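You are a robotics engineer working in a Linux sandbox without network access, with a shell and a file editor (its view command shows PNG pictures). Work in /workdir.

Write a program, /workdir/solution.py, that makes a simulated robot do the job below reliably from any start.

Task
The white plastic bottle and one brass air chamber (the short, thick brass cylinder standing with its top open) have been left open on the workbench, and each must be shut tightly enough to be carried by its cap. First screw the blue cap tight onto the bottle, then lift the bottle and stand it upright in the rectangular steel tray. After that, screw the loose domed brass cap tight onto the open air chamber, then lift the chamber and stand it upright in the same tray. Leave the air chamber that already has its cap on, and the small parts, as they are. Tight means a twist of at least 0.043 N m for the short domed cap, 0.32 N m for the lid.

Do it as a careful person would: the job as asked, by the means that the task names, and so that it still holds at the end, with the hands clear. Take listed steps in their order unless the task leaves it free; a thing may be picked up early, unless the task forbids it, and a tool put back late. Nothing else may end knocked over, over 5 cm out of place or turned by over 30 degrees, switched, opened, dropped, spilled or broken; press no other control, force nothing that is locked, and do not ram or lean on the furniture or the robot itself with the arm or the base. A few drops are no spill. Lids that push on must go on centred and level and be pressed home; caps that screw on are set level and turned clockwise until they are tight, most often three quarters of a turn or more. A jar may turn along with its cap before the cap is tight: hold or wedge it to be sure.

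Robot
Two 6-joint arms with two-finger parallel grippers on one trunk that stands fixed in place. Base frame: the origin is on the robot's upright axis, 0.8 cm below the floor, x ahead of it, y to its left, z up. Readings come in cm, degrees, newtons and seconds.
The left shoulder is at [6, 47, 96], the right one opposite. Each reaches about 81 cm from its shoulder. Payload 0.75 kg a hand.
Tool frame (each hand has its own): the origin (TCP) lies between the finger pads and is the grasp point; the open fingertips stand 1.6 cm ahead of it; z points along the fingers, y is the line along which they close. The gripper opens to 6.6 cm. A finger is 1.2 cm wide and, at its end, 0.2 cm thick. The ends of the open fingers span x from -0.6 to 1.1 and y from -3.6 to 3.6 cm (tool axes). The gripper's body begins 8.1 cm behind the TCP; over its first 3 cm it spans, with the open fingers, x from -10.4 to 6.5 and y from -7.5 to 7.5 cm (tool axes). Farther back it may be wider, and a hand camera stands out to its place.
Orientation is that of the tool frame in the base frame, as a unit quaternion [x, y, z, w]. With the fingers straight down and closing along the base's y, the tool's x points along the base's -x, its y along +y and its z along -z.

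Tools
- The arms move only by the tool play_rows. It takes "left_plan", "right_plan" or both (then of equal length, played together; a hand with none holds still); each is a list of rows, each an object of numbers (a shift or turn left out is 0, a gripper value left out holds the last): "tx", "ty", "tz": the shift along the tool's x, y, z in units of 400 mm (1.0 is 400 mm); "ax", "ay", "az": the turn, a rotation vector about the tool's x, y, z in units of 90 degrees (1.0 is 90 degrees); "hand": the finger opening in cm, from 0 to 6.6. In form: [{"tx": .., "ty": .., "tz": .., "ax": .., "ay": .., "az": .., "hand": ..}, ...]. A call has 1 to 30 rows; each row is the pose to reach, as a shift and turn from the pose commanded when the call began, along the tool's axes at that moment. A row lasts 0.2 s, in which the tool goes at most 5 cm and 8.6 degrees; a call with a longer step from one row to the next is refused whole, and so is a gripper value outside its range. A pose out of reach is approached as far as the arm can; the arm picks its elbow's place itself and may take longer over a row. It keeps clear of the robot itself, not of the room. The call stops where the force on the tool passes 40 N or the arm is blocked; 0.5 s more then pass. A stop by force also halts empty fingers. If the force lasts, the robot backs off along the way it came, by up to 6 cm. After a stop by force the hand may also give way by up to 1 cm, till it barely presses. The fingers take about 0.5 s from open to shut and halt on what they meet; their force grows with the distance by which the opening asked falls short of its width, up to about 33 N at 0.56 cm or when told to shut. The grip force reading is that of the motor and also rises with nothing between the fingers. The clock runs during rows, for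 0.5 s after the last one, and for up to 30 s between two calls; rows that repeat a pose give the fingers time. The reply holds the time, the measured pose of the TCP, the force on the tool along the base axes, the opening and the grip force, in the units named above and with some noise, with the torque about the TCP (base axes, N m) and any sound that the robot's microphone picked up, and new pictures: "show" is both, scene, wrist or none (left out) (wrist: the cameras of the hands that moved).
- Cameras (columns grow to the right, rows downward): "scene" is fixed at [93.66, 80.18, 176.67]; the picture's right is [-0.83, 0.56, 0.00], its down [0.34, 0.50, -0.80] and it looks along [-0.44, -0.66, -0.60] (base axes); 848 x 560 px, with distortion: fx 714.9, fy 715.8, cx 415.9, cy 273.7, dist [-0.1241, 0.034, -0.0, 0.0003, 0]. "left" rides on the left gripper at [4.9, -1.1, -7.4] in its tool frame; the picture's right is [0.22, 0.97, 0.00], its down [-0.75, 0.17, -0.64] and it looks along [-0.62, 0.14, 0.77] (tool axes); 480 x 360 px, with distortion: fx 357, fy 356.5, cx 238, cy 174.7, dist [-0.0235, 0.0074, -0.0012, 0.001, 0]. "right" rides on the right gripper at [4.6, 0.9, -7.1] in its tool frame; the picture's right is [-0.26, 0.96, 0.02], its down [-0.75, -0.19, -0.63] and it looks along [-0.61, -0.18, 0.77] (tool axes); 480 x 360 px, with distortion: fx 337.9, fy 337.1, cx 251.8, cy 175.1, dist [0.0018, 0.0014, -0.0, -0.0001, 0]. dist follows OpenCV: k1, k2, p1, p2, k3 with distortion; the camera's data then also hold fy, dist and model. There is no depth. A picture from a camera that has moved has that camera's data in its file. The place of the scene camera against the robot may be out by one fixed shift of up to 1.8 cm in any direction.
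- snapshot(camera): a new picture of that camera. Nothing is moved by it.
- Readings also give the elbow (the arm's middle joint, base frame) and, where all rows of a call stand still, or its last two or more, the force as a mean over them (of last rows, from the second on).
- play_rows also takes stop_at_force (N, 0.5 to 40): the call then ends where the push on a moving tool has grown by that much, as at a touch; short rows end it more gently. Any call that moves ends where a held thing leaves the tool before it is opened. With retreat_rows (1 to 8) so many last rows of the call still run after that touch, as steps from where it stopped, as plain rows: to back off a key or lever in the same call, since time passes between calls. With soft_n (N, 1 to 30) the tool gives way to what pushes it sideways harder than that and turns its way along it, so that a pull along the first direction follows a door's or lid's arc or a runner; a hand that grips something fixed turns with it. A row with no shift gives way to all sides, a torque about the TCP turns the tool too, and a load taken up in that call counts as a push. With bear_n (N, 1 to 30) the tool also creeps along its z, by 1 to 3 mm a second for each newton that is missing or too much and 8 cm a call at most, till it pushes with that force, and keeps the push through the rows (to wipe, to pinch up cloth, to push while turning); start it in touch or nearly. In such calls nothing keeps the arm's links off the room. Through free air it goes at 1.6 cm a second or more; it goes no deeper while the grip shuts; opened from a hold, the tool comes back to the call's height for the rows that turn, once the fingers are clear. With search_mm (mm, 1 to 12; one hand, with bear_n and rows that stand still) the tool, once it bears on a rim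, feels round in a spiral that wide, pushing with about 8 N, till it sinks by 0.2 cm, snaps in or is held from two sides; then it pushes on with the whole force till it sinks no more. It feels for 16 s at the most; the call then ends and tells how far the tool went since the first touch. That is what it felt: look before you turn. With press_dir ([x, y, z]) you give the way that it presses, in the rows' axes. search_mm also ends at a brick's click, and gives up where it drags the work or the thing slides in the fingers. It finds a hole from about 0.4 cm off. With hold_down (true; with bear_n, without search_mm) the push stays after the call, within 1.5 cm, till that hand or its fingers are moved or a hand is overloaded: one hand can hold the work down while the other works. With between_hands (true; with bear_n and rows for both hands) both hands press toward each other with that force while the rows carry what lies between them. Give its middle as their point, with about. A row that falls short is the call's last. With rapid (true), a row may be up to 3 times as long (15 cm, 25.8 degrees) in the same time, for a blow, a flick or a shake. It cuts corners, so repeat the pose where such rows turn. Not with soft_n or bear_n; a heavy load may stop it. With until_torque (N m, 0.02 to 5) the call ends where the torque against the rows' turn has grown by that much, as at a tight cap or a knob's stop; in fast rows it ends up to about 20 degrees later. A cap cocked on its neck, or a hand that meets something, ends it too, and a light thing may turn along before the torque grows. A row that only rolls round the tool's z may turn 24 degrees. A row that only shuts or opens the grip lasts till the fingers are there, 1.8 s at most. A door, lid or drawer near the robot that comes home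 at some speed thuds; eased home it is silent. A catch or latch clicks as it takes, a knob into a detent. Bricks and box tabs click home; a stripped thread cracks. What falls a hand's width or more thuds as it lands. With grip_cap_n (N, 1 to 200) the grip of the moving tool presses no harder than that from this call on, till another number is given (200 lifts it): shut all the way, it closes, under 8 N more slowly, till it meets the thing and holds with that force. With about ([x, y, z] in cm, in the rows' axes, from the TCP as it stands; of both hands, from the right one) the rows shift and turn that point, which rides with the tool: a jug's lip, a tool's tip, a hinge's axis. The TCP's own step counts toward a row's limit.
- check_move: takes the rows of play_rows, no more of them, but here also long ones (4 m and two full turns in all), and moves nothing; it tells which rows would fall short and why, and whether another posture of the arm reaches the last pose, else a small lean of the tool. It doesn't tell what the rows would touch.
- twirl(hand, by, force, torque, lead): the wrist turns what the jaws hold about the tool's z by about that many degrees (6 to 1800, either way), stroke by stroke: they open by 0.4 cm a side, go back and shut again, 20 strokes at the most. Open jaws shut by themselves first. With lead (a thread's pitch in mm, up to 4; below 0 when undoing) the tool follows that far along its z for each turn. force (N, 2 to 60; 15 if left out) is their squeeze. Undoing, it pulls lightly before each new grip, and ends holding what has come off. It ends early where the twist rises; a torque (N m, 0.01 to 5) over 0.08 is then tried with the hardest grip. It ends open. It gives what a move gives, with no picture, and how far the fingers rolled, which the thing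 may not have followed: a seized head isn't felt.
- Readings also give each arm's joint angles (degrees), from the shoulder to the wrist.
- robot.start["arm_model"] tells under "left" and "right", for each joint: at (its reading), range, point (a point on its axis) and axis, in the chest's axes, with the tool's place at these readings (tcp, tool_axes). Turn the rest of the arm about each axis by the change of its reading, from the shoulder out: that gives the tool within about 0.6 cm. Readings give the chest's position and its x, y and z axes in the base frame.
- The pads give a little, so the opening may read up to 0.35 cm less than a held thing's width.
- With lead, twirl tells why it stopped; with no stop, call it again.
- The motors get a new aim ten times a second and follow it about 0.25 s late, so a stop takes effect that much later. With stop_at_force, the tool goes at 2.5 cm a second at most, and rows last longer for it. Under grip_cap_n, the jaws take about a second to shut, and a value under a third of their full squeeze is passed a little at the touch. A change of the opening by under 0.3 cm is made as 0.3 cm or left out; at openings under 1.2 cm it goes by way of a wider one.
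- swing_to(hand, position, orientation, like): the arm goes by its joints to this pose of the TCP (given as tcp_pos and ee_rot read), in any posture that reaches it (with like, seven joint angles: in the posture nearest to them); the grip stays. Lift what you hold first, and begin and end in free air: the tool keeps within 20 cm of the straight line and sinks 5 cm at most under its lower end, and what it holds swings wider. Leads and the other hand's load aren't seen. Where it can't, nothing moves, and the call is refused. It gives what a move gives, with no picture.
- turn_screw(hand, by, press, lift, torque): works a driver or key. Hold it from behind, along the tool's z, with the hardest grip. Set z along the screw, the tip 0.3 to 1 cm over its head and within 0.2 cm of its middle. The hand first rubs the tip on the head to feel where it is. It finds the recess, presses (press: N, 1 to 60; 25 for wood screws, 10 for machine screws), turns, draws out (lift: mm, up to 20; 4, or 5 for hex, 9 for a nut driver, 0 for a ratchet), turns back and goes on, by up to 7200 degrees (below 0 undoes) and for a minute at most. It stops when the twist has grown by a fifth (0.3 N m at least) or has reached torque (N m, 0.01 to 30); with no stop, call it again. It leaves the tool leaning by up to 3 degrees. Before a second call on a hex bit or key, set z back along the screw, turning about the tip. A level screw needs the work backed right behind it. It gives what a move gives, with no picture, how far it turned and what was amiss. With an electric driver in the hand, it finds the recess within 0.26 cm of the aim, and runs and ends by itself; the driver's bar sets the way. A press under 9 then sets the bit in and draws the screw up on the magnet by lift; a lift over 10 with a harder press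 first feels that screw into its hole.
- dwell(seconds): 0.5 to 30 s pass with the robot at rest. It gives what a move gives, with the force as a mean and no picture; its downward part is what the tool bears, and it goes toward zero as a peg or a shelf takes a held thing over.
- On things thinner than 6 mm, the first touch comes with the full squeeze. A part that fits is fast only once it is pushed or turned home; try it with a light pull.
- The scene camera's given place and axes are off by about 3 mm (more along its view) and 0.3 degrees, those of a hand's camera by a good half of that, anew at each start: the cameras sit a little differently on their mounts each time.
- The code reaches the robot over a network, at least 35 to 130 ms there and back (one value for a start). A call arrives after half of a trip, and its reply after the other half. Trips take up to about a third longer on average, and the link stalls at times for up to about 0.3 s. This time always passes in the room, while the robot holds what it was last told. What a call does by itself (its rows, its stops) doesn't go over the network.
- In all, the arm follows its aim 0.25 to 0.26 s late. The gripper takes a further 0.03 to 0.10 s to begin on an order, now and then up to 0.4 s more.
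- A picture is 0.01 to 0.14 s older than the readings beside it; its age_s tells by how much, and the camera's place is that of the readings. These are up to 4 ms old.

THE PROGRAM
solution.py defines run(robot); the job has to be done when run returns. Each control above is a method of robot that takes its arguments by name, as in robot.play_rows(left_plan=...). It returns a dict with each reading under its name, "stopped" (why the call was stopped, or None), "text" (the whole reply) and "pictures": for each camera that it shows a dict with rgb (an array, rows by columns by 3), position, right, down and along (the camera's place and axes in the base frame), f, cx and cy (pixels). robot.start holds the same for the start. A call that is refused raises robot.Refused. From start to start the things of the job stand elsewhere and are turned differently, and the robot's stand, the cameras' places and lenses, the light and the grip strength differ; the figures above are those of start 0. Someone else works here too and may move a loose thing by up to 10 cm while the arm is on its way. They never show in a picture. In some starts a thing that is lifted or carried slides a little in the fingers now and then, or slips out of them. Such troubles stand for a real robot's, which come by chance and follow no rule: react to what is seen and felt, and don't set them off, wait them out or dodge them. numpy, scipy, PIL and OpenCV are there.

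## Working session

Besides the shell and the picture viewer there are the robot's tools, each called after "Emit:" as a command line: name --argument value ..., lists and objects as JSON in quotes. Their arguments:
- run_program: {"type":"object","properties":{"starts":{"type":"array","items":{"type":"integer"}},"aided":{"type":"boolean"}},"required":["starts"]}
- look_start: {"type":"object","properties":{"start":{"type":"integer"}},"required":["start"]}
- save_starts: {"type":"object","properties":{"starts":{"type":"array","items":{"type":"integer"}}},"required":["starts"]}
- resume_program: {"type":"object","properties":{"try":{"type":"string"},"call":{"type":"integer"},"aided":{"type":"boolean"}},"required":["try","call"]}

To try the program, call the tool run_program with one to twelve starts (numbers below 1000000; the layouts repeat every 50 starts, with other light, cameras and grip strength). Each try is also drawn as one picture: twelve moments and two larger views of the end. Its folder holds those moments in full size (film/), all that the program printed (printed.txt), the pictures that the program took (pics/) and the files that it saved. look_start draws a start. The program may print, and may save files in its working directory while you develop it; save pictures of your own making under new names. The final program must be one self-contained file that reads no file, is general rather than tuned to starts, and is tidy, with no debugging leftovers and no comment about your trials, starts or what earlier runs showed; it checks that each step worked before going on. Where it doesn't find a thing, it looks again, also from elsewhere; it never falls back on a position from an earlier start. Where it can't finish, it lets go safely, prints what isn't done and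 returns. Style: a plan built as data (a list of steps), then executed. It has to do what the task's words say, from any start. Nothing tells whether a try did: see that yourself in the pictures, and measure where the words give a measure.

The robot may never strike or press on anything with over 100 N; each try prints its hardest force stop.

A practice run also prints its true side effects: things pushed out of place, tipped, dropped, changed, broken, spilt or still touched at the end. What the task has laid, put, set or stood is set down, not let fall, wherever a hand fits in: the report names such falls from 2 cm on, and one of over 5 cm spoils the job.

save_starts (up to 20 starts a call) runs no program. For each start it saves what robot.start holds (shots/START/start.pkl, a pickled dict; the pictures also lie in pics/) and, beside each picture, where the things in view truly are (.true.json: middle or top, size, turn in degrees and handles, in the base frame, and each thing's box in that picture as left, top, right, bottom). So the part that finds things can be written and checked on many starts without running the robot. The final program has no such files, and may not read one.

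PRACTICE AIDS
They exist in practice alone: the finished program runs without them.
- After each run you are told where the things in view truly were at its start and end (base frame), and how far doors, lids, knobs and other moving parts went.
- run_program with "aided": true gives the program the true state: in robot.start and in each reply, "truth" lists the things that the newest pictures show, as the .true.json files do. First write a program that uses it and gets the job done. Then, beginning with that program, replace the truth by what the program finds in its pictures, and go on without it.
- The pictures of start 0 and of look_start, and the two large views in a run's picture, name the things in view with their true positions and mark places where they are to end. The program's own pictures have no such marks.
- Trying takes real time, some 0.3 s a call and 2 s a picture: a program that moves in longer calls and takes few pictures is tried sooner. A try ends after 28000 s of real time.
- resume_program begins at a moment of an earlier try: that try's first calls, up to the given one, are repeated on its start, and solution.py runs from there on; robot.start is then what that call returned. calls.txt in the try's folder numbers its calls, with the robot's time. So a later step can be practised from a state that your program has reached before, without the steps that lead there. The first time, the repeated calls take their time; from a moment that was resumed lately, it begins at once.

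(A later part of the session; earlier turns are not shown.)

```bash
cd /workdir && cat src/10_head.py src/20_geometry.py src/30_camera.py src/40_calib.py
```

```text
"""Cap the bottle and the air chamber, and stand both in the steel tray.

Lengths are in cm, angles in degrees, forces in N; poses are 4 x 4 matrices in the base frame.
"""
import copy
import functools
import itertools
from typing import NamedTuple

import cv2
import numpy as np
from scipy import ndimage
from scipy.spatial.distance import cdist
from scipy.spatial.transform import Rotation


class Failed(Exception):
    """A step did not work; the text says what was seen or felt."""


# ---------------------------------------------------------------- geometry

UP = np.array([0.0, 0.0, 1.0])
REACH = 2.5  # how far an arm stays short of its full stretch, where its joints' friction reads as a great force


def unit(vector):
    return vector / np.maximum(np.linalg.norm(vector, axis=-1, keepdims=True), 1e-9)


def shift(x=0.0, y=0.0, z=0.0):
    pose = np.eye(4)
    pose[:3, 3] = x, y, z
    return pose


def turn(x=0.0, y=0.0, z=0.0):
    pose = np.eye(4)
    pose[:3, :3] = cv2.Rodrigues(np.radians(np.array([x, y, z], float)))[0]
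    return pose


def screw(vector):
    """The pose made of a shift vector[:3] and a rotation vector vector[3:]."""
    return shift(*vector[:3]) @ turn(*vector[3:])


def unscrew(pose):
    return np.r_[pose[:3, 3], Rotation.from_matrix(pose[:3, :3]).as_rotvec(degrees=True)]


def inverse(pose):
    return np.linalg.inv(pose)


def carry(pose, points):
    return np.asarray(points) @ pose[:3, :3].T + pose[:3, 3]


def hand_pose(position, heading, lean=0.0):
    """Fingers down, leaning by `lean` toward `heading`, which is also where the camera looks."""
    return shift(*position) @ turn(z=heading) @ turn(y=180.0 - lean)


def bearing(vector):
    return np.degrees(np.arctan2(vector[1], vector[0]))


def wrap(angle):
    return (angle + 180.0) % 360.0 - 180.0


def angle_between(a, b):
    return np.degrees(np.arccos(np.clip(unit(a) @ unit(b), -1.0, 1.0)))


def robust_fit(residuals, start, spread, scale, rounds=3, centre=0.0):
    """Gauss-Newton with a Cauchy loss of width `scale` and a Gaussian prior on the unknowns."""
    x, spread = np.array(start, float), np.asarray(spread, float)
    for _ in range(rounds):
        r = residuals(x) / scale
        slopes = np.stack([(residuals(x + 1e-3 * d) / scale - r) / 1e-3 for d in np.diag(spread)], 1)
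        weighted = slopes.T / (1.0 + r * r)
        x -= spread * np.linalg.solve(weighted @ slopes + np.eye(len(x)), weighted @ r + (x - centre) / spread)
    return x


class Chain:
    """One arm's six joints: waist, shoulder, elbow, forearm roll, wrist pitch and wrist roll."""

    USED = [0, 1, 3, 4, 5, 6]

    def __init__(self, model, chest):
        points = np.array(model["point"] + [model["tcp"]])
        self.shoulder = points[1] + chest
        self.upper, self.fore, self.hand = np.linalg.norm(np.diff(points[[1, 3, 5, 7]], axis=0), axis=1)
        self.crook = angle_between(points[5] - points[3], points[3] - points[1]) - model["at"][3]
        mirror = np.sign(model["axis"][0][2])
        self.signs = np.array([mirror, 1, 1, mirror, 1, mirror])
        self.low, self.high = np.array(model["range"])[self.USED].T

    def from_reading(self, angles):
        return np.array(angles)[self.USED] * self.signs

    def to_reading(self, joints):
        return np.insert(joints * self.signs, 2, 0.0).tolist()

    def links(self, q):
        """Frames at the shoulder, the elbow, the wrist and the tool."""
        shoulder = shift(*self.shoulder) @ turn(z=q[0]) @ turn(y=q[1])
        elbow = shoulder @ turn(y=-self.crook) @ shift(z=self.upper) @ turn(y=q[2] + self.crook)
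        wrist = elbow @ shift(z=self.fore) @ turn(z=q[3]) @ turn(y=q[4])
        return shoulder, elbow, wrist, wrist @ turn(z=q[5]) @ shift(z=self.hand)

    def forward(self, q):
        return self.links(q)[3]

    def axes(self, q):
        """Each joint's axis and a point on it."""
        shoulder, elbow, wrist, _ = (frame[:3].T for frame in self.links(q))
        return (np.array([UP, shoulder[1], elbow[1], elbow[2], wrist[1], wrist[2]]),
                np.array([shoulder[3], shoulder[3], elbow[3], wrist[3], wrist[3], wrist[3]]))

    def solve(self, pose, margin=0.0, twist=0.0):
        """Elbow-up joint angles for a tool pose, with the forearm roll near `twist`; None if it is out of reach."""
        wrist = pose[:3, 3] - self.hand * pose[:3, 2] - self.shoulder
        span = np.linalg.norm(wrist)
        if not 12.0 < span < self.upper + self.fore - margin:
            return None
        elbow = np.arccos((span ** 2 - self.upper ** 2 - self.fore ** 2) / (2 * self.upper * self.fore))
        lift = (np.arctan2(np.hypot(*wrist[:2]), wrist[2])
                - np.arctan2(self.fore * np.sin(elbow), self.upper + self.fore * np.cos(elbow)))
        waist, lift, elbow = bearing(wrist), np.degrees(lift) + self.crook, np.degrees(elbow) - self.crook
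        rest = turn(y=-lift - elbow) @ turn(z=-waist) @ pose
        twist = twist + wrap(2 * (bearing(rest[:3, 2]) - twist)) / 2
        rest = turn(z=-twist) @ rest
        pitch = bearing(rest[[2, 0], 2])
        q = np.array([waist, lift, elbow, twist, pitch, bearing((turn(y=-pitch) @ rest)[:3, 0])])
        return q if np.all((q > self.low + 2 * margin) & (q < self.high - 2 * margin)) else None

    def is_swing(self, start, end):
        """Whether a move passes near the straight wrist, where it has to be made by the joints."""
        return start[4] * end[4] < 0 or min(abs(start[4]), abs(end[4])) < 8

    def line(self, start, end, shares):
        """Joint angles at these shares of a move; the tool goes straight unless the move is a swing."""
        first, last = self.forward(start)[:3, 3], self.forward(end)[:3, 3]
        for share in shares:
            q = start + share * (end - start)
            pose = self.forward(q)
            pose[:3, 3] = first + share * (last - first)
            straight = None if self.is_swing(start, end) else self.solve(pose, twist=q[3])
            yield q if straight is None else straight

    def carried(self, q, position):
        """Joint angles with the tool taken, as it leans, to a position, or as far toward it as the arm reaches."""
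        pose, outward = self.forward(q), (position - self.shoulder) * [1, 1, 0]
        pose = turn(z=bearing(outward) - bearing(pose[:3, 3] - self.shoulder)) @ pose
        for short in range(30):
            pose[:3, 3] = position - short * unit(outward)
            if (found := self.solve(pose, REACH, q[3])) is not None:
                return found
        return q


# ---------------------------------------------------------------- pictures

FULL_OPEN = 6.6
# A finger in the tool frame, y counted from its pad: its three visible edges, and a hull round it.
FINGER_EDGES = np.array([[(0.904, 0.097, 1.594), (1.618, 1.542, -1.856)],
                         [(0.65, -0.05, 1.448), (0.18, -0.055, 1.439)],
                         [(-0.043, -0.05, 1.392), (-1.576, 0.367, -2.924)]])
FINGER_HULL = np.array([(0.92, 0.1, 1.62), (0.92, -0.05, 1.55), (-0.1, -0.06, 1.45),
                        (2.0, 2.3, -3.7), (-2.9, 0.72, -6.6), (-2.5, 2.8, -6.0), (0.0, 3.0, -5.5)])
FINGER_MIDDLE = np.array([0.0, -0.06, 0.0])


def finger_points(points, opening):
    """The points of one finger, placed on both fingers."""
    return np.array([(points + [0, opening / 2, 0]) * [1, side, 1] + FINGER_MIDDLE for side in (1, -1)])


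def camera_pose(picture):
    pose = shift(*picture["position"])
    pose[:3, :3] = Rotation.from_matrix(np.column_stack([picture[k] for k in ("right", "down", "along")])).as_matrix()
    return pose


def sample(image, pixels, method=cv2.INTER_LINEAR):
    return cv2.remap(image, np.clip(pixels, -99, 9999).astype(np.float32), None, method)


class View:
    """A hand camera's picture, with the place that the camera truly had."""

    def __init__(self, arm, picture):
        self.arm, self.joints, self.opening = arm, arm.joints(), arm.opening()
        self.read = camera_pose(picture) @ inverse(arm.mount)
        self.lens = np.array([[picture["f"], 0, picture["cx"]],
                              [0, picture.get("fy", picture["f"]), picture["cy"]], [0, 0, 1]])
        self.distortion = np.array(picture.get("dist", np.zeros(5)), float)
        self.rgb = np.asarray(picture["rgb"])
        self.set_image(self.rgb)
        self.place()
        self.mask_fingers()

    def set_image(self, rgb):
        self.smooth = cv2.GaussianBlur(rgb.astype(np.float32), (0, 0), 0.8)
        self.slopes = [cv2.Sobel(self.smooth, -1, *order, scale=0.125) for order in ((1, 0), (0, 1))]
        self.edge_maps = None

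    def place(self, play=np.eye(4)):
        self.tool = self.arm.correction(self.joints) @ self.read @ play
        self.pose = self.tool @ screw(self.arm.mount_error) @ self.arm.mount

    def mask_fingers(self):
        self.clear = np.zeros(self.rgb.shape[:2], np.uint8)
        self.clear[3:-3, 3:-3] = 1
        for finger in finger_points(FINGER_HULL, self.opening):
            self.cover(self.clear, carry(self.tool, finger), 5)

    def cover(self, mask, points, border):
        """Blank out the convex hull of these points in a mask."""
        hull = cv2.convexHull(np.clip(self.project(points), -9999, 9999).round().astype(np.int32))
        cv2.fillConvexPoly(mask, hull, 0)
        cv2.polylines(mask, [hull], True, 0, 2 * border)

    def project(self, points):
        local = (points - self.pose[:3, 3]) @ self.pose[:3, :3]
        depth = np.maximum(local[..., 2], 1e-3)
        x, y = local[..., 0] / depth, local[..., 1] / depth
        k1, k2, p1, p2 = self.distortion[:4]
        r2 = np.minimum(x * x + y * y, 1.0)
        gain = 1 + k1 * r2 + k2 * r2 * r2 + 2 * np.clip(p1 * y + p2 * x, -0.01, 0.01)
        return np.stack([self.lens[0, 0] * (x * gain + p2 * r2) + self.lens[0, 2],
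                         self.lens[1, 1] * (y * gain + p1 * r2) + self.lens[1, 2]], -1)

    def rays(self, pixels):
        """Unit vectors through these pixels, in the camera's axes."""
        flat = cv2.undistortPoints(np.reshape(pixels, (-1, 1, 2)).astype(float), self.lens, self.distortion)[:, 0]
        return unit(np.c_[flat, np.ones(len(flat))])

    def seek_edges(self, pixels, normals, polarity, reach):
        """The best edge along each normal, and its strength. Polarity 1: brighter outside, 0: either way."""
        steps = np.arange(-np.ceil(reach) - 0.5, np.ceil(reach) + 0.6, 0.5)
        probes = pixels[:, None] + normals[:, None] * steps[:, None]
        gx, gy = (sample(slope, probes, cv2.INTER_CUBIC) for slope in self.slopes)
        nx, ny = normals.T[:, :, None, None]
        across, along = gx * nx + gy * ny, gx * ny - gy * nx
        strength = np.sqrt((across ** 2).mean(2)) - 0.7 * np.sqrt((along ** 2).mean(2))
        strength = np.where(across.mean(2) * np.reshape(polarity, (-1, 1)) < 0, 0.0, np.maximum(strength, 0.0))
        before, middle, after = strength[:, :-2], strength[:, 1:-1], strength[:, 2:]
        peaks = middle * (middle >= before) * (middle >= after)
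        best = np.arange(len(pixels)), (np.sqrt(peaks) * np.exp(-0.5 * (steps[1:-1] / reach) ** 2)).argmax(1)
        fine = 0.25 * (after - before)[best] / np.maximum((2 * middle - before - after)[best], 1e-6)
        return pixels + normals * (steps[1:-1][best[1]] + np.clip(fine, -0.25, 0.25))[:, None], peaks[best]


# ---------------------------------------------------------------- calibration of the arms from their own pictures

OFFSET_SPREAD = [1.0, 0.6, 0.6, 3.0, 2.0, 2.5]
SAG_SPREAD = [0.2, 0.3, 0.5, 0.5]
MOUNT_SPREAD = [0.17, 0.15, 0.2, 0.18, 0.18, 0.18]
PLAY_SPREAD = [0.05, 0.05, 0.05, 0.12, 0.12, 0.12]


def fit_mount(arm, views):
    """Find how the camera sits on its bracket from the open fingers' edges; returns their residuals."""
    view = copy.copy(views[0])
    view.set_image(np.median([v.rgb for v in views], axis=0))
    ends = finger_points(FINGER_EDGES, FULL_OPEN).reshape(6, 2, 3)
    points = np.linspace(ends[:, 0], ends[:, 1], 10, axis=1)[:, 1:-1]

    def pixels():
        view.place()
        return view.project(carry(view.tool, points))

    def misses(mount_error=None):
        if mount_error is not None:
            arm.mount_error = mount_error
        return ((pixels().reshape(-1, 2) - edges) * normals).sum(1) * (strength > 1.5)

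    for reach in (28, 14, 6, 3):
        lines = pixels()
        outward = unit(lines[:, -1] - lines[:, 0])[:, ::-1] * [1, -1] * np.array([1, -1, -1, -1, 1, 1])[:, None]
        normals = np.repeat(outward, lines.shape[1], axis=0)
        edges, strength = view.seek_edges(lines.reshape(-1, 2), normals, 1, reach)
        arm.mount_error = robust_fit(misses, arm.mount_error, MOUNT_SPREAD, reach / 3, rounds=5)
    for each in views:
        each.place()
        each.mask_fingers()
    return misses


def match_features(views, per_pair=90):
    """Features seen twice: the two views' numbers and the two rays."""
    sift = cv2.SIFT_create(1200, contrastThreshold=0.006, sigma=1.8, enable_precise_upscale=True)
    found = {}
    for i, view in enumerate(views):
        keys, marks = sift.detectAndCompute(cv2.cvtColor(view.rgb, cv2.COLOR_RGB2GRAY),
                                            cv2.erode(view.clear, np.ones((9, 9))))
        if len(keys) > 10:
            found[i] = view.rays([k.pt for k in keys]), np.sqrt(marks / marks.sum(1, keepdims=True))
    matches = []
    for i, j in itertools.combinations(found, 2):
        distance = np.sqrt(np.maximum(2 - 2 * found[i][1] @ found[j][1].T, 1e-9))
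        partner, nearest = distance.argmin(1), np.partition(distance, 1, axis=1)
        ratio = np.where(distance.argmin(0)[partner] == np.arange(len(partner)), nearest[:, 0] / nearest[:, 1], 1)
        matches += [(i, j, found[i][0][k], found[j][0][partner[k]])
                    for k in ratio.argsort()[:per_pair] if ratio[k] < 0.75]
    if len(matches) < 100:
        raise Failed("the hand cameras show too little to calibrate the arms")
    return [np.array(column) for column in zip(*matches)]


def triangulate(views, matches):
    """For each match: by how many pixels the rays miss, where they meet, and pixels per cm of height."""
    first, second, a, b = matches
    poses = np.array([view.pose for view in views])
    a, b = np.einsum("nij,nj->ni", poses[first, :3, :3], a), np.einsum("nij,nj->ni", poses[second, :3, :3], b)
    base = poses[second, :3, 3] - poses[first, :3, 3]
    na, nb, normal = np.cross(base, a), np.cross(base, b), np.cross(a, b)
    focal, parallax = views[0].lens[0, 0], np.linalg.norm(normal, axis=1) + 1e-6
    miss = focal * (na * b).sum(1) / np.sqrt((na ** 2 + nb ** 2).sum(1) + 1e-9)
    depth = (nb * normal).sum(1) / parallax ** 2
    return miss, poses[first, :3, 3] + a * depth[:, None], focal * parallax / np.maximum(depth, 5.0) * (depth > 5)


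def lowest_layer(heights, thickness=0.3):
    """The height of the lowest dense layer of points."""
    heights = np.sort(heights)
    counts = np.searchsorted(heights, heights + thickness) - np.arange(len(heights))
    lowest = heights[np.argmax(counts > 0.45 * counts.max())]
    first = np.argmax(counts * (heights < lowest + 1.3 * thickness))
    return float(np.median(heights[first:first + counts[first]]))


def calibrate(arms, views):
    """Fit joint offsets, sag and camera mounts so that all pictures agree; returns the bench's height."""
    finger_misses = [fit_mount(arm, [v for v in views if v.arm is arm]) for arm in arms]
    matches = match_features(views)
    spread = (OFFSET_SPREAD + SAG_SPREAD + MOUNT_SPREAD) * len(arms) + [1000.0]
    level = len(spread) - 1
    x, on_bench = np.zeros(len(spread)), 0.0

    def misses(x):
        for arm, part in zip(arms, x[:level].reshape(len(arms), -1)):
            arm.offsets, arm.sag, arm.mount_error = np.split(part, [6, 10])
        for view, play in itertools.zip_longest(views, x[level + 1:].reshape(-1, 6), fillvalue=np.zeros(6)):
            view.place(screw(play))
        miss, points, _ = triangulate(views, matches)
        return np.concatenate([miss, (points[:, 2] - x[level]) * on_bench] + [each() for each in finger_misses])

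    for scale in (20, 8, 3, 1.2):
        x = robust_fit(misses, x, spread, scale)
    good = np.abs(misses(x)[:len(matches[0])]) < 4
    matches = [column[good] for column in matches]
    spread, x = spread + PLAY_SPREAD * len(views), np.r_[x, np.zeros(6 * len(views))]
    for band in (0.0, 0.35, 0.2):
        miss, points, sharpness = triangulate(views, matches)
        x[level] = lowest_layer(points[(np.abs(miss) < 1.5) & (sharpness > 2), 2])
        on_bench = 0.5 * sharpness * (np.abs(points[:, 2] - x[level]) < band)
        x = robust_fit(misses, x, spread, 0.6, rounds=2)
    if np.sum(np.abs(misses(x)[:len(matches[0])]) < 1) < 100:
        raise Failed("the hand cameras' pictures do not agree with each other")
    return x[level]
```

```bash
cd /workdir && cat src/50_shapes.py src/55_find.py
```

```text
# ---------------------------------------------------------------- the things' shapes, and fitting them to pictures

ROUND = np.linspace(0, 2 * np.pi, 48, endpoint=False) + 0.01


def ring(radius, height, half=(0.0, 0.0)):
    """A level circle; with `half`, a rectangle of these half sides with round corners."""
    out = np.c_[np.cos(ROUND), np.sin(ROUND)]
    return np.c_[radius * out + np.sign(out) * half, np.full(len(out), height)]


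class Shape:
    """A thing standing on its foot: convex parts as (radius, height) profiles, and rims with their polarity."""

    def __init__(self, name, profiles, rims=(), half=(0.0, 0.0), sure=0.5):
        self.name, self.profiles, self.half = name, profiles, np.array(half)
        self.sure = sure  # the share of its outline that must be seen for it to count as found
        self.parts = [np.concatenate([ring(r, h, half) for r, h in profile]) for profile in profiles]
        self.rims = [(ring(r, h, half), polarity) for r, h, polarity in rims]
        self.radius, self.height = np.concatenate(profiles).max(0)
        rings = np.concatenate(self.parts).reshape(-1, len(ROUND), 3)
        surface = np.linspace(rings, np.roll(rings, 1, axis=1), 16).reshape(-1, 3)
        self.cloud = surface[np.unique(np.round(surface / 1.2), axis=0, return_index=True)[1]]

    def gap(self, pose, points):
        """How far points lie outside the shape's bounding prism."""
        local = np.abs(carry(inverse(pose), points) - self.height / 2 * UP)
        return np.maximum(np.linalg.norm(np.maximum(local[..., :2] - self.half, 0), axis=-1) - self.radius,
                          local[..., 2] - self.height / 2)

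    def middle(self, pose):
        return carry(pose, self.height / 2 * UP)

    def underside(self, pose):
        """The point under the middle that is as low as the shape's lowest."""
        return np.r_[self.middle(pose)[:2], carry(pose, np.concatenate(self.parts))[:, 2].min()]

    def stance(self, heading, tip):
        """The pose in which it rests on the origin, tipped toward a heading by 0, 90 or 180 degrees."""
        rise = self.radius if tip == 90 else self.height / 2
        return shift(z=rise) @ turn(z=heading) @ turn(y=tip) @ shift(z=-self.height / 2)


BOTTLE = Shape("bottle", [[(2.8, 0), (3.1, 0.25), (3.2, 0.7), (3.2, 11.0), (3.0, 12.1), (1.4, 14.6)],
                          [(1.6, 14.9), (1.6, 15.15)], [(1.35, 15.15), (1.35, 16.8)]], [(1.2, 16.8, 1)], sure=0.55)
LID = Shape("blue cap", [[(1.6, 0), (1.6, 1.5), (1.52, 1.6)]], [(1.52, 1.6, -1), (1.42, 0, 1)])
CHAMBER = Shape("air chamber", [[(1.58, 0), (1.58, 0.3)], [(1.5, 0.4), (1.5, 4.2)]], [(1.5, 4.2, -1), (1.25, 4.2, 1)])
DOME = Shape("domed cap", [[(1.18, 0), (1.18, 0.65)],
                           [(1.35, 0.65), (1.35, 3.1), (1.26, 3.5), (1.0, 3.77), (0.45, 3.96)]],
             [(1.07, 0, 1)], sure=0.45)
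TRAY = Shape("tray", [[(0.7, 0), (1.4, 2.2)]], [(1.35, 2.2, 0)], half=(7.1, 4.35))
SHUT_BOTTLE = Shape("capped bottle", BOTTLE.profiles[:2] + [np.add(LID.profiles[0], (0, 15.6))], [(1.52, 17.2, -1)])
SHUT_CHAMBER = Shape("capped air chamber", CHAMBER.profiles + [np.add(DOME.profiles[1], (0, 3.6))], sure=0.45)


class Fit(NamedTuple):
    pose: np.ndarray
    support: float   # the share of the visible outline that lies on an edge
    evidence: float  # how many more points of it do than chance would give


def trace(view, pose, points, spacing=3.0):
    """Points spaced along the outline of a convex part, with its outward normals in the picture."""
    pixels = view.project(carry(pose, points))
    loop = cv2.convexHull(pixels.astype(np.float32), returnPoints=False)[:, 0]
    loop = np.r_[loop, loop[0]]
    sides = np.diff(pixels[loop], axis=0)
    along = np.r_[0, np.cumsum(np.linalg.norm(sides, axis=1))]
    stations = np.linspace(0, along[-1], int(np.clip(along[-1] / spacing, 16, 150)), endpoint=False)
    outline = np.stack([np.interp(stations, along, column) for column in points[loop].T], 1)
    return outline, unit(sides[np.searchsorted(along[1:-1], stations)])[:, ::-1] * [1, -1]


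def hidden_by(view, solid, pixels, border):
    """Which of these pixels lie within the picture of a convex solid."""
    corners = cv2.convexHull(view.project(solid).astype(np.float32))[:, 0]
    outward = unit(np.roll(corners, -1, axis=0) - corners)[:, ::-1] * [1, -1]
    return (pixels @ outward.T - (corners * outward).sum(1)).max(1) < border


def outline(shape, pose, view, mask):
    """The shape's edges that face the camera and lie in the mask: points, normals in the picture, polarities."""
    eye, pieces, nearer = carry(inverse(pose), view.pose[:3, 3]), [], []
    rims = [(rim, polarity, False) for rim, polarity in shape.rims
            if (eye[2] > rim[0, 2] + 1 if rim[0, 2] else eye[2] < -1)]
    parts = [(part, 0, True) for part in sorted(shape.parts, key=lambda part: abs(part[:, 2].mean() - eye[2]))]
    for points, polarity, solid in rims + parts:
        edge, normals = trace(view, pose, points)
        pixels = view.project(carry(pose, edge))
        seen = np.ones(len(edge), bool) if mask is None else sample(mask, pixels[None], cv2.INTER_NEAREST)[0] > 0
        for part in nearer:
            seen &= ~hidden_by(view, part, pixels, 1.5)
        pieces.append((edge[seen], normals[seen], np.full(seen.sum(), polarity)))
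        if solid:
            nearer.append(carry(pose, points))
    return [np.concatenate(column) for column in zip(*pieces)]


def unobstructed(view, point, others):
    """The view's mask without the other things that are nearer than this point."""
    mask, eye = view.clear.copy(), view.pose[:3, 3]
    for shape, pose in others:
        if np.linalg.norm(shape.middle(pose) - eye) < np.linalg.norm(point - eye):
            for part in shape.parts:
                view.cover(mask, carry(pose, part), 3)
    return mask


def find_edges(shape, pose, view, mask, doubt):
    """Seek the shape's edges within `doubt` cm of where they should be: points, normals, edges, strengths."""
    points, normals, polarity = outline(shape, pose, view, mask)
    if len(points) < 8:
        return None
    reach = np.clip(doubt * view.lens[0, 0] / np.linalg.norm(carry(pose, points.mean(0)) - view.pose[:3, 3]), 2.5, 25)
    return view, points, normals, *view.seek_edges(view.project(carry(pose, points)), normals, polarity, reach), reach


def edge_misses(pose, view, points, normals, edges):
    return ((view.project(carry(pose, points)) - edges) * normals).sum(1)


def fit_shape(shape, guess, views, spread, doubts, others):
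    """Fit a shape to the pictures' edges, which are sought within each of the `doubts` in turn."""
    middle = shape.middle(guess)

    def posed(x):
        return shift(*middle) @ screw(x) @ shift(*-middle) @ guess

    def misses(x):
        pose = posed(x)
        return np.concatenate([edge_misses(pose, *seen) * np.minimum(strength / 2.5, 1) / reach
                               for *seen, strength, reach in found])

    x, masks = np.zeros(6), [unobstructed(view, middle, others) for view in views]
    for doubt in doubts:
        found = [each for seen in zip(views, masks) if (each := find_edges(shape, posed(x), *seen, doubt))]
        if not found:
            return Fit(guess, 0.0, -np.inf)
        x = robust_fit(misses, x, np.maximum(spread, 1e-4), 0.3, rounds=4)
    hits = np.concatenate([(np.abs(edge_misses(posed(x), *seen)) < 1.2) & (strength > 1.5)
                           for *seen, strength, _ in found])
    return Fit(posed(x), hits.sum() / (len(hits) + 10), hits.sum() - 0.42 * len(hits))


# ---------------------------------------------------------------- finding things on the bench

WORK_AREA = np.array([(14.0, -54.0), (74.0, 54.0)])  # corners of what the hands can reach
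SLANTS = 12


def grid(low, high, step, height):
    x, y = np.meshgrid(np.arange(low[0], high[0], step), np.arange(low[1], high[1], step), indexing="ij")
    return np.dstack([x, y, np.full(x.shape, height)])


@functools.lru_cache(maxsize=28)
def edge_maps(view):
    """For each slant, a picture of how much an edge of that slant stands out from its surroundings."""
    gx, gy = view.slopes
    xx, xy, yy = (gx * gx).mean(2), (gx * gy).mean(2), (gy * gy).mean(2)
    maps = []
    for angle in np.arange(SLANTS) * np.pi / SLANTS:
        across = np.clip(xx * np.cos(angle) ** 2 + xy * np.sin(2 * angle) + yy * np.sin(angle) ** 2, 0, xx + yy)
        edges = np.clip((np.sqrt(across) - 1.5 * np.sqrt(xx + yy - across) - 0.7) / 2.5, 0, 1).astype(np.float32)
        edges = cv2.dilate(edges * view.clear, np.ones((5, 5)))
        maps.append((cv2.blur(edges, (3, 3)) - cv2.blur(edges, (41, 41))) * view.clear)
    return np.array(maps, np.float16)


def likely_places(shape, stances, cells, views, count, tile=22):
    """Slide the shape over a grid in each stance; returns the poses where its outline meets the most edges."""
    votes, weights = np.zeros((2, len(stances)) + cells.shape[:2])
    for view in views:
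        middles = view.project(cells + shape.middle(stances[0]))
        limit = np.array(view.clear.shape[::-1]) - 1
        seen = np.all((middles > -0.1 * limit) & (middles < 1.1 * limit), axis=-1)
        for i, j in itertools.product(*(range(0, size, tile) for size in seen.shape)):
            patch = np.s_[i:i + tile, j:j + tile]
            for k, stance in enumerate(stances if seen[patch].any() else []):
                points, normals, _ = outline(shape, shift(*cells[patch][seen[patch]].mean(0)) @ stance, view, None)
                chosen = np.linspace(0, len(points), 48, endpoint=False).astype(int)
                slants = np.round(bearing(normals[chosen].T) * SLANTS / 180).astype(int) % SLANTS
                pixels = view.project(cells[patch][:, :, None] + carry(stance, points[chosen]))
                x, y = np.moveaxis(np.clip(pixels + 0.5, 0, limit).astype(int), -1, 0)
                votes[k][patch] += edge_maps(view)[slants, y, x].mean(2) * seen[patch]
                weights[k][patch] += view.clear[y, x].mean(2) * seen[patch]
    score = votes / (weights + 0.3 + 0.1 * len(views))
    best = score.max(0)
    peaks = np.argsort(-best * (best == ndimage.maximum_filter(best, 5)), axis=None)[:count]
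    return [shift(*cells[i, j]) @ stances[score[:, i, j].argmax()]
            for i, j in zip(*np.unravel_index(peaks, best.shape))]


def find_nearby(shape, guess, views, others, loose=False):
    """Fit a shape close to where it should be; a `loose` one may also have slid up or down, or tilted."""
    stance = shift(*-guess[:3, 3]) @ guess
    stances = [shift(z=rise) @ stance for rise in (np.arange(-2.1, 1, 0.3) if loose else (-0.2, 0.0, 0.2))]
    cells = grid(guess[:2, 3] - 1.5, guess[:2, 3] + 1.6, 0.15, guess[2, 3])
    tilt = 4.0 if loose else 0.3
    spread = [0.3, 0.3, 0.3 if loose else 0.1, tilt, tilt, 4.0]
    fits = [fit_shape(shape, pose, views, spread, (0.2, 0.1, 0.0), others)
            for pose in [guess] + likely_places(shape, stances, cells, views, 3)]
    return max(fits, key=lambda fit: fit.support - 0.05 * np.linalg.norm((fit.pose - guess)[:3, 3] * [1, 1, 2]))


def find_anywhere(shape, tip, floor, views, others):
    """The likeliest fits of a shape that is tipped by this angle and rests at the height that `floor` gives."""
    oblong = shape.half.any() or tip == 90
    stances = [shape.stance(heading, tip) for heading in (range(0, 180, 12) if oblong else [0])]
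    cells = grid(*WORK_AREA, 1.0 if shape.half.any() else 0.6 if oblong else 0.4, 0.0)
    cells[..., 2] = floor(cells)
    places = likely_places(shape, stances, cells, views, 5)
    places += [pose @ shift(z=shape.height) @ turn(x=180) for pose in places if tip == 90]
    return [fit_shape(shape, pose, views, [0.7, 0.7, 0.15, 0, 0, 7 * oblong], doubts, others)
            for pose in places for doubts in ((0.5, 0.2, 0.0), (0.0, 0.0))]


class Bench:
    """The bench top as it was first seen: its front edge, and the clutter on it apart from the given things."""

    def __init__(self, level, views, things):
        self.views, self.things = views, things
        cells = grid(*WORK_AREA, 0.25, level)
        texture = self.texture(cells, views)
        self.inward, self.edge = self.front_edge(cells, texture, np.array([pose[:3, 3] for _, pose in things]))
        rough = cells[::4, ::4][ndimage.median_filter(texture, 7)[::4, ::4] > 0.055]
        for shape, pose in things:
            rough = rough[shape.gap(pose, rough) > 2.0 + 0.25 * shape.height]
        self.clutter = rough[self.depth(rough) > 2.0]

    @staticmethod
    def texture(cells, views):
        """How sharply the shade changes at each cell in most of the views."""
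        layers = []
        for view in views:
            pixels = view.project(cells)
            shade = cv2.GaussianBlur(np.log(sample(view.smooth, pixels) + 15), (0, 0), 0.8)
            slope = np.sqrt(np.square(np.gradient(shade, axis=(0, 1))).sum(0).mean(2))
            layers.append(np.where(cv2.erode(sample(view.clear, pixels), np.ones((5, 5))), slope, np.nan))
        rank = (0.4 * np.isfinite(layers).sum(0, keepdims=True)).astype(int)
        return np.nan_to_num(np.take_along_axis(np.sort(layers, 0), rank, 0)[0])

    @staticmethod
    def front_edge(cells, texture, feet):
        """The innermost long straight line between the robot and the things: its normal and its offset."""
        lines = []
        for yaw in np.arange(-20, 20.1, 0.5):
            inward = turn(z=yaw)[:3, 0]
            bins = np.maximum(cells @ inward * 2, 0).astype(int).ravel()
            strength = np.bincount(bins, np.minimum(texture, 0.1).ravel())[:int(2 * (feet @ inward).min()) + 2]
            lines.append((strength.max(), inward, np.flatnonzero(strength > 0.6 * strength.max())[-1] / 2))
        return max(lines, key=lambda line: line[0])[1:]

    def depth(self, points):
        """How far points lie behind the front edge."""
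        return points @ self.inward - self.edge

    def explains(self, shape, fit):
        """Whether a fit is about as good in the first pictures, where none of the things stood there."""
        if any(other.gap(place, shape.middle(fit.pose)) < 1.0 for other, place in self.things
               if other is shape or other is not TRAY):
            return False
        before = fit_shape(shape, fit.pose, self.views, [0.1, 0.1, 0.1, 0, 0, 0], [0.0], self.things)
        return before.support > 0.7 * fit.support
```

```bash
cd /workdir && cat src/60_arm.py src/70_cell.py
```

```text
# ---------------------------------------------------------------- the arms

STICTION = np.array([0.12, 1.0, 0.4, 0.12, 0.15, 0.15])  # how far each joint's aim must lead it to move it
DROOP = np.array([0.0, 0.9, 0.45, 0.0, 0.0, 0.0])        # how far each joint hangs below its aim
ROW_UNITS = {"tx": 40.0, "ty": 40.0, "tz": 40.0, "ax": 90.0, "ay": 90.0, "az": 90.0}

# Balls (x, y, z, radius) round the hand in the tool frame; a finger's y is counted from its pad.
HAND_BALLS = np.array([(0, -5.2, -10, 2.6), (0, 0, -10.5, 3.2), (0, 5.2, -10, 2.6), (4.7, 0, -7.8, 2.0),
                       (3.5, 0, -10.5, 2.8), (-4, 0, -11.5, 2.8), (-7.7, 0, -11.5, 3.2), (0, 0, -15, 3.5)])
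FINGER_BALLS = np.array([(0.4, 0.2, 1.1, 0.5), (0.3, 0.5, -0.1, 0.8), (0.1, 0.9, -1.7, 1.2), (0, 1.4, -3.7, 1.8),
                         (-0.8, 1.8, -6.3, 2.1)])


def row(move=np.zeros(6), **more):
    return {key: float(value / size) for (key, size), value in zip(ROW_UNITS.items(), move)} | more


class Link:
    """Passes calls to the robot and keeps its newest readings."""

    def __init__(self, robot):
        self.robot, self.readings = robot, dict(robot.start)

    def __call__(self, control, **arguments):
        try:
            reply = getattr(self.robot, control)(**arguments)
        except self.robot.Refused as refusal:
            raise Failed(f"{control} was refused: {refusal}") from None
        self.readings.update(reply)
        return reply


class Arm:
    """An arm that is told true poses: it allows for its joints' offsets and stiction."""

    def __init__(self, link, side):
        self.link, self.side = link, side
        self.chain = Chain(link.readings["arm_model"][side], np.array(link.readings["chest position"]))
        self.mount = inverse(self.read()) @ camera_pose(link.readings["pictures"][side])
        self.offsets, self.sag, self.mount_error = np.zeros(6), np.zeros(4), np.zeros(6)
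        self.slack = np.zeros(6)
        self.grip = self.held = None  # how it holds a thing, and that thing's pose in the tool frame

    def reading(self, name):
        return np.array(self.link.readings[f"{self.side}_{name}"], float)

    def joints(self):
        return self.chain.from_reading(self.reading("joint angles"))

    def opening(self):
        return float(self.reading("opening"))

    def read(self):
        pose = shift(*self.reading("tcp_pos"))
        pose[:3, :3] = Rotation.from_quat(self.reading("ee_rot")).as_matrix()
        return pose

    def joint_errors(self, q):
        """True minus read joint angles: a fixed offset, and a sag that goes with the hand's leverage."""
        axes, points = self.chain.axes(q)
        lever = points[5] + 0.5 * self.chain.hand * axes[5] - points
        leverage = lever[:, 0] * axes[:, 1] - lever[:, 1] * axes[:, 0]
        return self.offsets + np.r_[0, self.sag / [40, 30, 10, 10], 0] * leverage

    def correction(self, q):
        return self.chain.forward(q + self.joint_errors(q)) @ inverse(self.chain.forward(q))

    def tool(self):
        return self.correction(self.joints()) @ self.read()

    def posture(self):
        """The true joint angles."""
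        return self.joints() + self.joint_errors(self.joints())

    def solve(self, pose, twist=0.0):
        q = self.chain.solve(pose, twist=twist)
        if q is None:
            raise Failed(f"the {self.side} hand cannot reach {pose[:3, 3].round(1)}")
        return q

    def toward(self, point, lean=0.0, yaw=0.0):
        """The tool at a point, leaning away from the shoulder and turned by `yaw` from there."""
        return hand_pose(point, bearing(point - self.chain.shoulder) + yaw, lean)

    def balls(self, q, opening):
        """Balls round the hand and the forearm at these true joint angles."""
        _, elbow, wrist, tool = self.chain.links(q)
        finger = FINGER_BALLS + [0, opening / 2, 0, 0]
        hand = np.r_[HAND_BALLS, finger, finger * [1, -1, 1, 1]]
        forearm = np.linspace(np.r_[wrist[:3, 3], 3.5], np.r_[elbow[:3, 3], 4.0], 8)
        return np.r_[np.c_[carry(tool, hand[:, :3]), hand[:, 3]], forearm]

    def lead(self, step):
        """The extra aim that carries joints across their stiction when they are to make this step."""
        before, self.slack = self.slack, np.where(np.abs(step) > 0.03, np.sign(step) * STICTION, self.slack)
        return self.slack - before

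    def play(self, rows, **options):
        return self.link("play_rows", **{f"{self.side}_plan": rows}, **options)

    def swing(self, posture):
        """Go by the joints, in free air."""
        q = posture - self.joint_errors(posture)
        self.lead(q - self.joints())
        goal = self.chain.forward(q + self.slack - DROOP)
        self.check(self.link("swing_to", hand=self.side, position=goal[:3, 3].tolist(), like=self.chain.to_reading(q),
                             orientation=Rotation.from_matrix(goal[:3, :3]).as_quat().tolist()))

    def check(self, reply):
        if reply["stopped"]:
            raise Failed(f"the {self.side} arm was stopped: {reply['stopped']}")

    def follow(self, steps):
        """Play one row for each step of the joints."""
        for first in range(0, len(steps), 30):
            q = self.joints() + self.slack - DROOP
            origin, rows = inverse(self.chain.forward(q)), []
            for step in steps[first:first + 30]:
                q = q + step + self.lead(step)
                rows.append(row(unscrew(origin @ self.chain.forward(q))))
            self.check(self.play(rows))

    def glide(self, pose, stride=1.0):
        """Go straight to a pose, `stride` cm a row at most, with a soft start and end."""
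        start, end = self.posture(), self.solve(pose, self.posture()[3])
        move = unscrew(inverse(self.tool()) @ pose)
        count = int(1.35 * max(np.linalg.norm(move[:3]) / stride, np.linalg.norm(move[3:]) / 5,
                               np.abs(end - start)[[0, 3, 5]].sum() / 7)) + 1
        times = np.arange(1, count + 1) / count
        self.follow(np.diff([start, *self.chain.line(start, end, times - 0.05 * np.sin(2 * np.pi * times))], axis=0))

    def settle(self, pose, near=(0.1, 0.1, 0.1), level=1.0, tries=10):
        """Nudge the tool until it is within `near` (tool axes) and `level` of a pose, sparing the sticky shoulder."""
        weights = 1 / np.r_[near, level, level, 3 * level]
        for _ in range(tries):
            tool = self.tool()
            miss = unscrew(inverse(tool) @ pose) * weights
            if np.abs(miss).max() < 1:
                return
            axes, points = self.chain.axes(self.posture())
            slopes = (np.c_[np.radians(np.cross(axes, tool[:3, 3] - points)) @ tool[:3, :3], axes @ tool[:3, :3]]
                      * weights).T
            for stiffness in (1e3, 0.5):
                step = np.linalg.solve(slopes.T @ slopes + np.diag([0.2, stiffness, 0.2, 0.2, 0.2, 0.1]) ** 2,
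                                       slopes.T @ miss)
                if np.abs(slopes @ step - miss).max() < 0.7:
                    break
            self.follow([0.8 * step])

    def set_opening(self, width):
        if abs(self.opening() - width) > 0.3:
            self.play([row(hand=width)] * 2)

    def roll(self, degrees, pace, sink=0.0, **options):
        """Roll about the fingers, `pace` degrees a row, going `sink` cm along them; tells why it was stopped."""
        moves = np.linspace(0, [0, 0, sink, 0, 0, degrees], int(np.clip(np.ceil(abs(degrees) / pace), 1, 30)) + 1)
        return self.play([row(move) for move in moves[1:]], **options)["stopped"]

    def bear(self, force, **options):
        """Sink straight down until what is held presses with this force."""
        self.play([row()] * 5, bear_n=force, press_dir=(-self.tool()[2, :3]).tolist(), **options)

    def holds(self, thing):
        return bool(self.grip) and self.grip.thing == thing

    def has_lost_hold(self):
        return self.opening() < self.grip.width - 0.8


# ---------------------------------------------------------------- both arms at the bench: looking and moving

# Poses of the left hand (x, y, height over the bench, heading, lean); the right hand's are their mirror images.
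PARK = (22, 42, 28, 0, 0)
SURVEYS = [[(16, 32, 28, -5, 0), (15, 13, 28, -15, 0), (26, 36, 28, -70, 0), (28, 12, 26, 55, 0),
            (44, 33, 25, -115, 0), (28, 22, 32, -45, 20), (26, 8, 26, 5, 15), (42, 22, 25, -25, 10)],
           [(36, 44, 26, -20, 0), (44, 42, 26, -150, 0), (36, 26, 26, 40, 0), (36, 22, 26, -140, 0),
            (34, 16, 26, -50, 5), (22, 20, 27, 20, 0)]]
THINGS = {"bottle": BOTTLE, "tray": TRAY, "chamber": CHAMBER, "lid": LID, "dome": DOME}
VESSEL_OF = {"lid": "bottle", "dome": "chamber"}
START_HEIGHT = 27.4  # about how high over the bench the hands begin
CLUTTER_HEIGHT = 2.0
TRAY_FLOOR = 0.4
TRUNK = (0.0, 0.0, 0.0, 200.0, 4.0)


class Cell:
    """The two arms, the bench, and what is known of each thing of the job."""

    def __init__(self, robot):
        self.link = Link(robot)
        self.left, self.right = Arm(self.link, "left"), Arm(self.link, "right")
        self.arms = {"left": self.left, "right": self.right}
        self.level = min(arm.tool()[2, 3] for arm in self.arms.values()) - START_HEIGHT
        self.bench = None
        self.shapes = dict(THINGS)
        self.poses = {}  # a cap has none of its own while it is on its vessel
        self.tight = set()

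    def other(self, arm):
        return self.left if arm is self.right else self.right

    def pose(self, thing):
        for arm in (self.right, self.left):
            if arm.holds(thing):
                return arm.tool() @ arm.held
        return self.poses[thing]

    def foot(self, thing):
        return self.shapes[thing].underside(self.pose(thing))

    def note(self, thing, pose):
        self.poses[thing] = pose
        for arm in self.arms.values():
            if arm.holds(thing):
                arm.held = inverse(arm.tool()) @ pose

    def floor(self, points):
        """The height of what things rest on at these points: the bench, or the tray's floor."""
        if "tray" not in self.poses:
            return self.level
        inside = np.abs(carry(inverse(self.poses["tray"]), points * [1, 1, 0] + self.level * UP)[..., :2]) < TRAY.half
        return self.level + TRAY_FLOOR * inside.all(-1)

    def is_capped(self, vessel):
        return self.shapes[vessel] is not THINGS[vessel]

    def is_tight(self, vessel):
        return vessel in self.tight

    def is_upright(self, thing):
        return thing in self.poses and angle_between(self.pose(thing)[:3, 2], UP) < 10

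    def is_in_tray(self, vessel):
        return self.is_tight(vessel) and self.is_upright(vessel) and self.floor(self.foot(vessel)) > self.level

    def things_but(self, *left_out):
        return [(self.shapes[thing], self.pose(thing)) for thing in self.poses if thing not in left_out]

    def obstacles(self, arm, *left_out):
        """Upright rods (x, y, bottom, top, radius) for all that an arm must keep clear of."""
        points = [carry(pose, shape.cloud) for shape, pose in self.things_but(*left_out)]
        points += [self.bench.clutter + CLUTTER_HEIGHT * UP] if self.bench else []
        rods = [np.c_[each[:, :2], 0 * each[:, 2], each[:, 2], np.full(len(each), 0.2)] for each in points]
        if arm:
            other = self.other(arm)
            rods.append(other.balls(other.posture(), other.opening())[:, [0, 1, 2, 2, 3]])
        return np.concatenate(rods + [[TRUNK]])

    def clearance(self, balls, rods):
        heights = balls[:, 2:3]
        above = np.maximum(np.maximum(heights - rods[:, 3], rods[:, 2] - heights), 0)
        gaps = np.hypot(cdist(balls[:, :2], rods[:, :2]), above) - rods[:, 4]
        return min((gaps.min(1) - balls[:, 3]).min(), (balls[:, 2] - 2 * balls[:, 3]).min() - self.level + 2.5)

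    def routes(self, arm, start, end):
        """Ways from one posture to another, with their costs: direct, over the top and round the side."""
        first, last = (arm.chain.forward(q)[:3, 3] for q in (start, end))
        sideways, step = unit(np.cross(last - first, UP)), abs(last[2] - first[2])
        for rise, aside in itertools.product((-step, -step / 2, 0, 2, 4.5, 8, 13, 20), (0, 6, -6, 13, -13)):
            height = max(first[2], last[2]) + rise
            a, b = (np.r_[point[:2], max(point[2], height)] for point in (first, last))
            vias = [(start, a, height > first[2] + 0.5), ((start + end) / 2, (a + b) / 2 + aside * sideways, aside),
                    (end, b, height > last[2] + 0.5)]
            route = [start] + [arm.chain.carried(q, point) for q, point, needed in vias if needed] + [end]
            yield max(rise, 0) * (6 if arm.grip else 2) + abs(aside) + 2 * len(route), route

    def travel(self, arm, pose):
        """Take the hand, with what it holds, to a pose by the shortest and lowest way that is clear."""
        rods = self.obstacles(arm, arm.grip and arm.grip.thing)

        def room(q):
            balls = arm.balls(q, arm.opening())
            if arm.grip:
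                load = carry(arm.chain.forward(q) @ arm.held, self.shapes[arm.grip.thing].cloud)
                balls = np.r_[balls, np.c_[load, np.zeros(len(load))]]
            return self.clearance(balls, rods)

        def risk(a, b):
            gaps = [room(q) for q in arm.chain.line(a, b, np.linspace(0, 1, int(np.abs(b - a)[:5].max() / 2.5) + 8))]
            wanted = min([5.0 if arm.chain.is_swing(a, b) else 3.0] + gaps[:1] * (a is start) + gaps[-1:] * (b is end))
            return np.inf if min(gaps) < least else 12 * max(wanted - min(gaps), 0) ** 2

        start, end = arm.posture(), arm.solve(pose)
        least, best, lowest_cost = min(room(start), room(end), 1.2) - 0.5, None, np.inf
        for cost, route in sorted(self.routes(arm, start, end), key=lambda each: each[0]):
            for a, b in zip(route, route[1:]):
                cost += risk(a, b) if cost < lowest_cost else 0
            if cost < lowest_cost:
                best, lowest_cost = route, cost
        if best is None:
            raise Failed(f"the {arm.side} hand has no clear way to {pose[:3, 3].round(1)}")
        for a, b in zip(best, best[1:]):
            aloft = not arm.grip and min(arm.chain.forward(q)[2, 3] for q in (a, b)) > self.level + 24
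            if aloft or arm.chain.is_swing(a, b):
                arm.swing(b)
            else:
                arm.glide(arm.chain.forward(b), 1.5 if arm.grip else 3.0)

    def station(self, arm, x, y, height, heading, lean):
        mirror = np.sign(arm.chain.shoulder[1])
        return hand_pose((x, y * mirror, self.level + height), heading * mirror, lean)

    def park(self, side):
        arm = self.arms[side]
        pose = self.station(arm, *PARK)
        if np.linalg.norm((arm.tool() - pose)[:3, 3]) > 3:
            self.travel(arm, pose)

    def look(self, arm):
        """A picture from a hand's camera, with the other arm masked out."""
        view, other = View(arm, self.link("snapshot", camera=arm.side)["pictures"][arm.side]), self.other(arm)
        for *centre, radius in other.balls(other.posture(), other.opening()):
            if (centre - view.pose[:3, 3]) @ view.pose[:3, 2] > radius:
                view.cover(view.clear, centre + 0.9 * ring(radius, 0) @ view.pose[:3, :3].T, 1)
        return view

    def look_from(self, arm, pose):
        self.travel(arm, pose)
        self.link("dwell", seconds=0.5)
        return self.look(arm)

    def viewpoints(self, arm, thing):
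        """Poses for looking at a thing from well above, the one from which most of it shows first."""
        other, rods, found = self.other(arm), self.obstacles(arm), []
        targets = carry(self.pose(thing), self.shapes[thing].cloud)
        screens = np.concatenate([other.balls(other.posture(), other.opening())]
                                 + [np.insert(carry(pose, shape.cloud), 3, 0, 1)
                                    for shape, pose in self.things_but(thing)])
        for yaw, lean in itertools.product(range(-80, 81, 20), range(0, 40, 5)):
            above = arm.toward(np.r_[self.foot(thing)[:2], self.level + 25], lean, yaw)
            heading = unit(np.cross(above[:3, 1], UP))
            pose = shift(*heading * (5 + lean / 8 - 30 * np.tan(np.radians(27 + lean)))) @ above
            q = arm.chain.solve(pose, REACH + 1)
            if q is not None and self.clearance(arm.balls(q, FULL_OPEN), rods) > 3:
                eye = (pose @ arm.mount)[:3, 3]
                lines = np.linspace(eye, targets, 40)[:-2]
                blocked = (cdist(lines.reshape(-1, 3), screens[:, :3]) < screens[:, 3] + 1).any(1)
                found.append((blocked.reshape(lines.shape[:2]).any(0).mean() + lean / 120 + abs(yaw) / 1000, pose))
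        return [pose for _, pose in sorted(found, key=lambda each: each[0])]

    def sees(self, thing, view, loose=False):
        """Whether a picture shows a thing about where it should be; if so, its pose is refined."""
        shape = self.shapes[thing]
        fit = find_nearby(shape, self.pose(thing), [view], self.things_but(thing), loose)
        if fit.support > shape.sure:
            self.note(thing, fit.pose)
        return fit.support > shape.sure

    def sight(self, arm, thing, loose=False):
        """Refine a thing's pose from where the hand is."""
        if not self.sees(thing, self.look(arm), loose):
            raise Failed(f"the {self.shapes[thing].name} is not seen where it should be")

    def inspect(self, arm, thing, loose=False):
        """Refine a thing's pose from above, trying further viewpoints where one does not show it."""
        arm.set_opening(FULL_OPEN)
        if not any(self.sees(thing, self.look_from(arm, pose), loose) for pose in self.viewpoints(arm, thing)[:5:2]):
            raise Failed(f"the {self.shapes[thing].name} is not seen from above where it should be")

    def confirm(self, arm, thing):
        """Check that a thing still stands where it was measured."""
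        shape, spread = self.shapes[thing], [0.15, 0.15, 0.1, 0.5, 0.5, 0.5]
        fit = fit_shape(shape, self.pose(thing), [self.look(arm)], spread, (0.3, 0.1, 0.0), self.things_but(thing))
        if fit.support < 0.45:
            raise Failed(f"the {shape.name} is no longer where it was")

    def find(self, thing, views):
        """Find a thing anywhere in these pictures; once the work has begun it may also have fallen over."""
        self.poses.pop(thing, None)
        shape, others = self.shapes[thing], self.things_but()
        tips = (0, 90, 180) if self.bench and shape is not TRAY else (0,)
        fits = [fit for tip in tips for fit in find_anywhere(shape, tip, self.floor, views, others)]
        for fit in sorted(fits, key=lambda fit: -fit.evidence):
            taken = any(other.gap(place, shape.middle(fit.pose)) < 0.5 for other, place in others
                        if TRAY not in (shape, other))
            if fit.support > shape.sure and not taken and not (self.bench and self.bench.explains(shape, fit)):
                self.poses[thing] = fit.pose
                return

    def find_all(self, views):
        """Find all things anew, with any cap that has come off again; returns the names of the missing."""
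        self.poses = {}
        for thing in THINGS:
            if not self.is_tight(VESSEL_OF.get(thing)):
                self.find(thing, views)
        for cap, vessel in VESSEL_OF.items():
            if cap in self.poses and self.is_capped(vessel):
                self.shapes[vessel] = THINGS[vessel]
                self.find(vessel, views)
        return [shape.name for thing, shape in self.shapes.items()
                if thing not in self.poses and not (thing in VESSEL_OF and self.is_capped(VESSEL_OF[thing]))]

    def survey(self):
        """Picture the bench from many sides and find the things; the first pictures also calibrate the arms."""
        views = []
        for side, arm in self.arms.items():
            self.park(side)
            arm.set_opening(FULL_OPEN)
        for stations in SURVEYS:
            for side, arm in self.arms.items():
                views += [self.look_from(arm, self.station(arm, *station)) for station in stations]
                self.park(side)
            if not self.bench:
                self.level = calibrate([self.left, self.right], views)
            if not (missing := self.find_all(views)):
                self.bench = self.bench or Bench(self.level, views, self.things_but())
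                return
        raise Failed("not found: " + ", ".join(missing))
```

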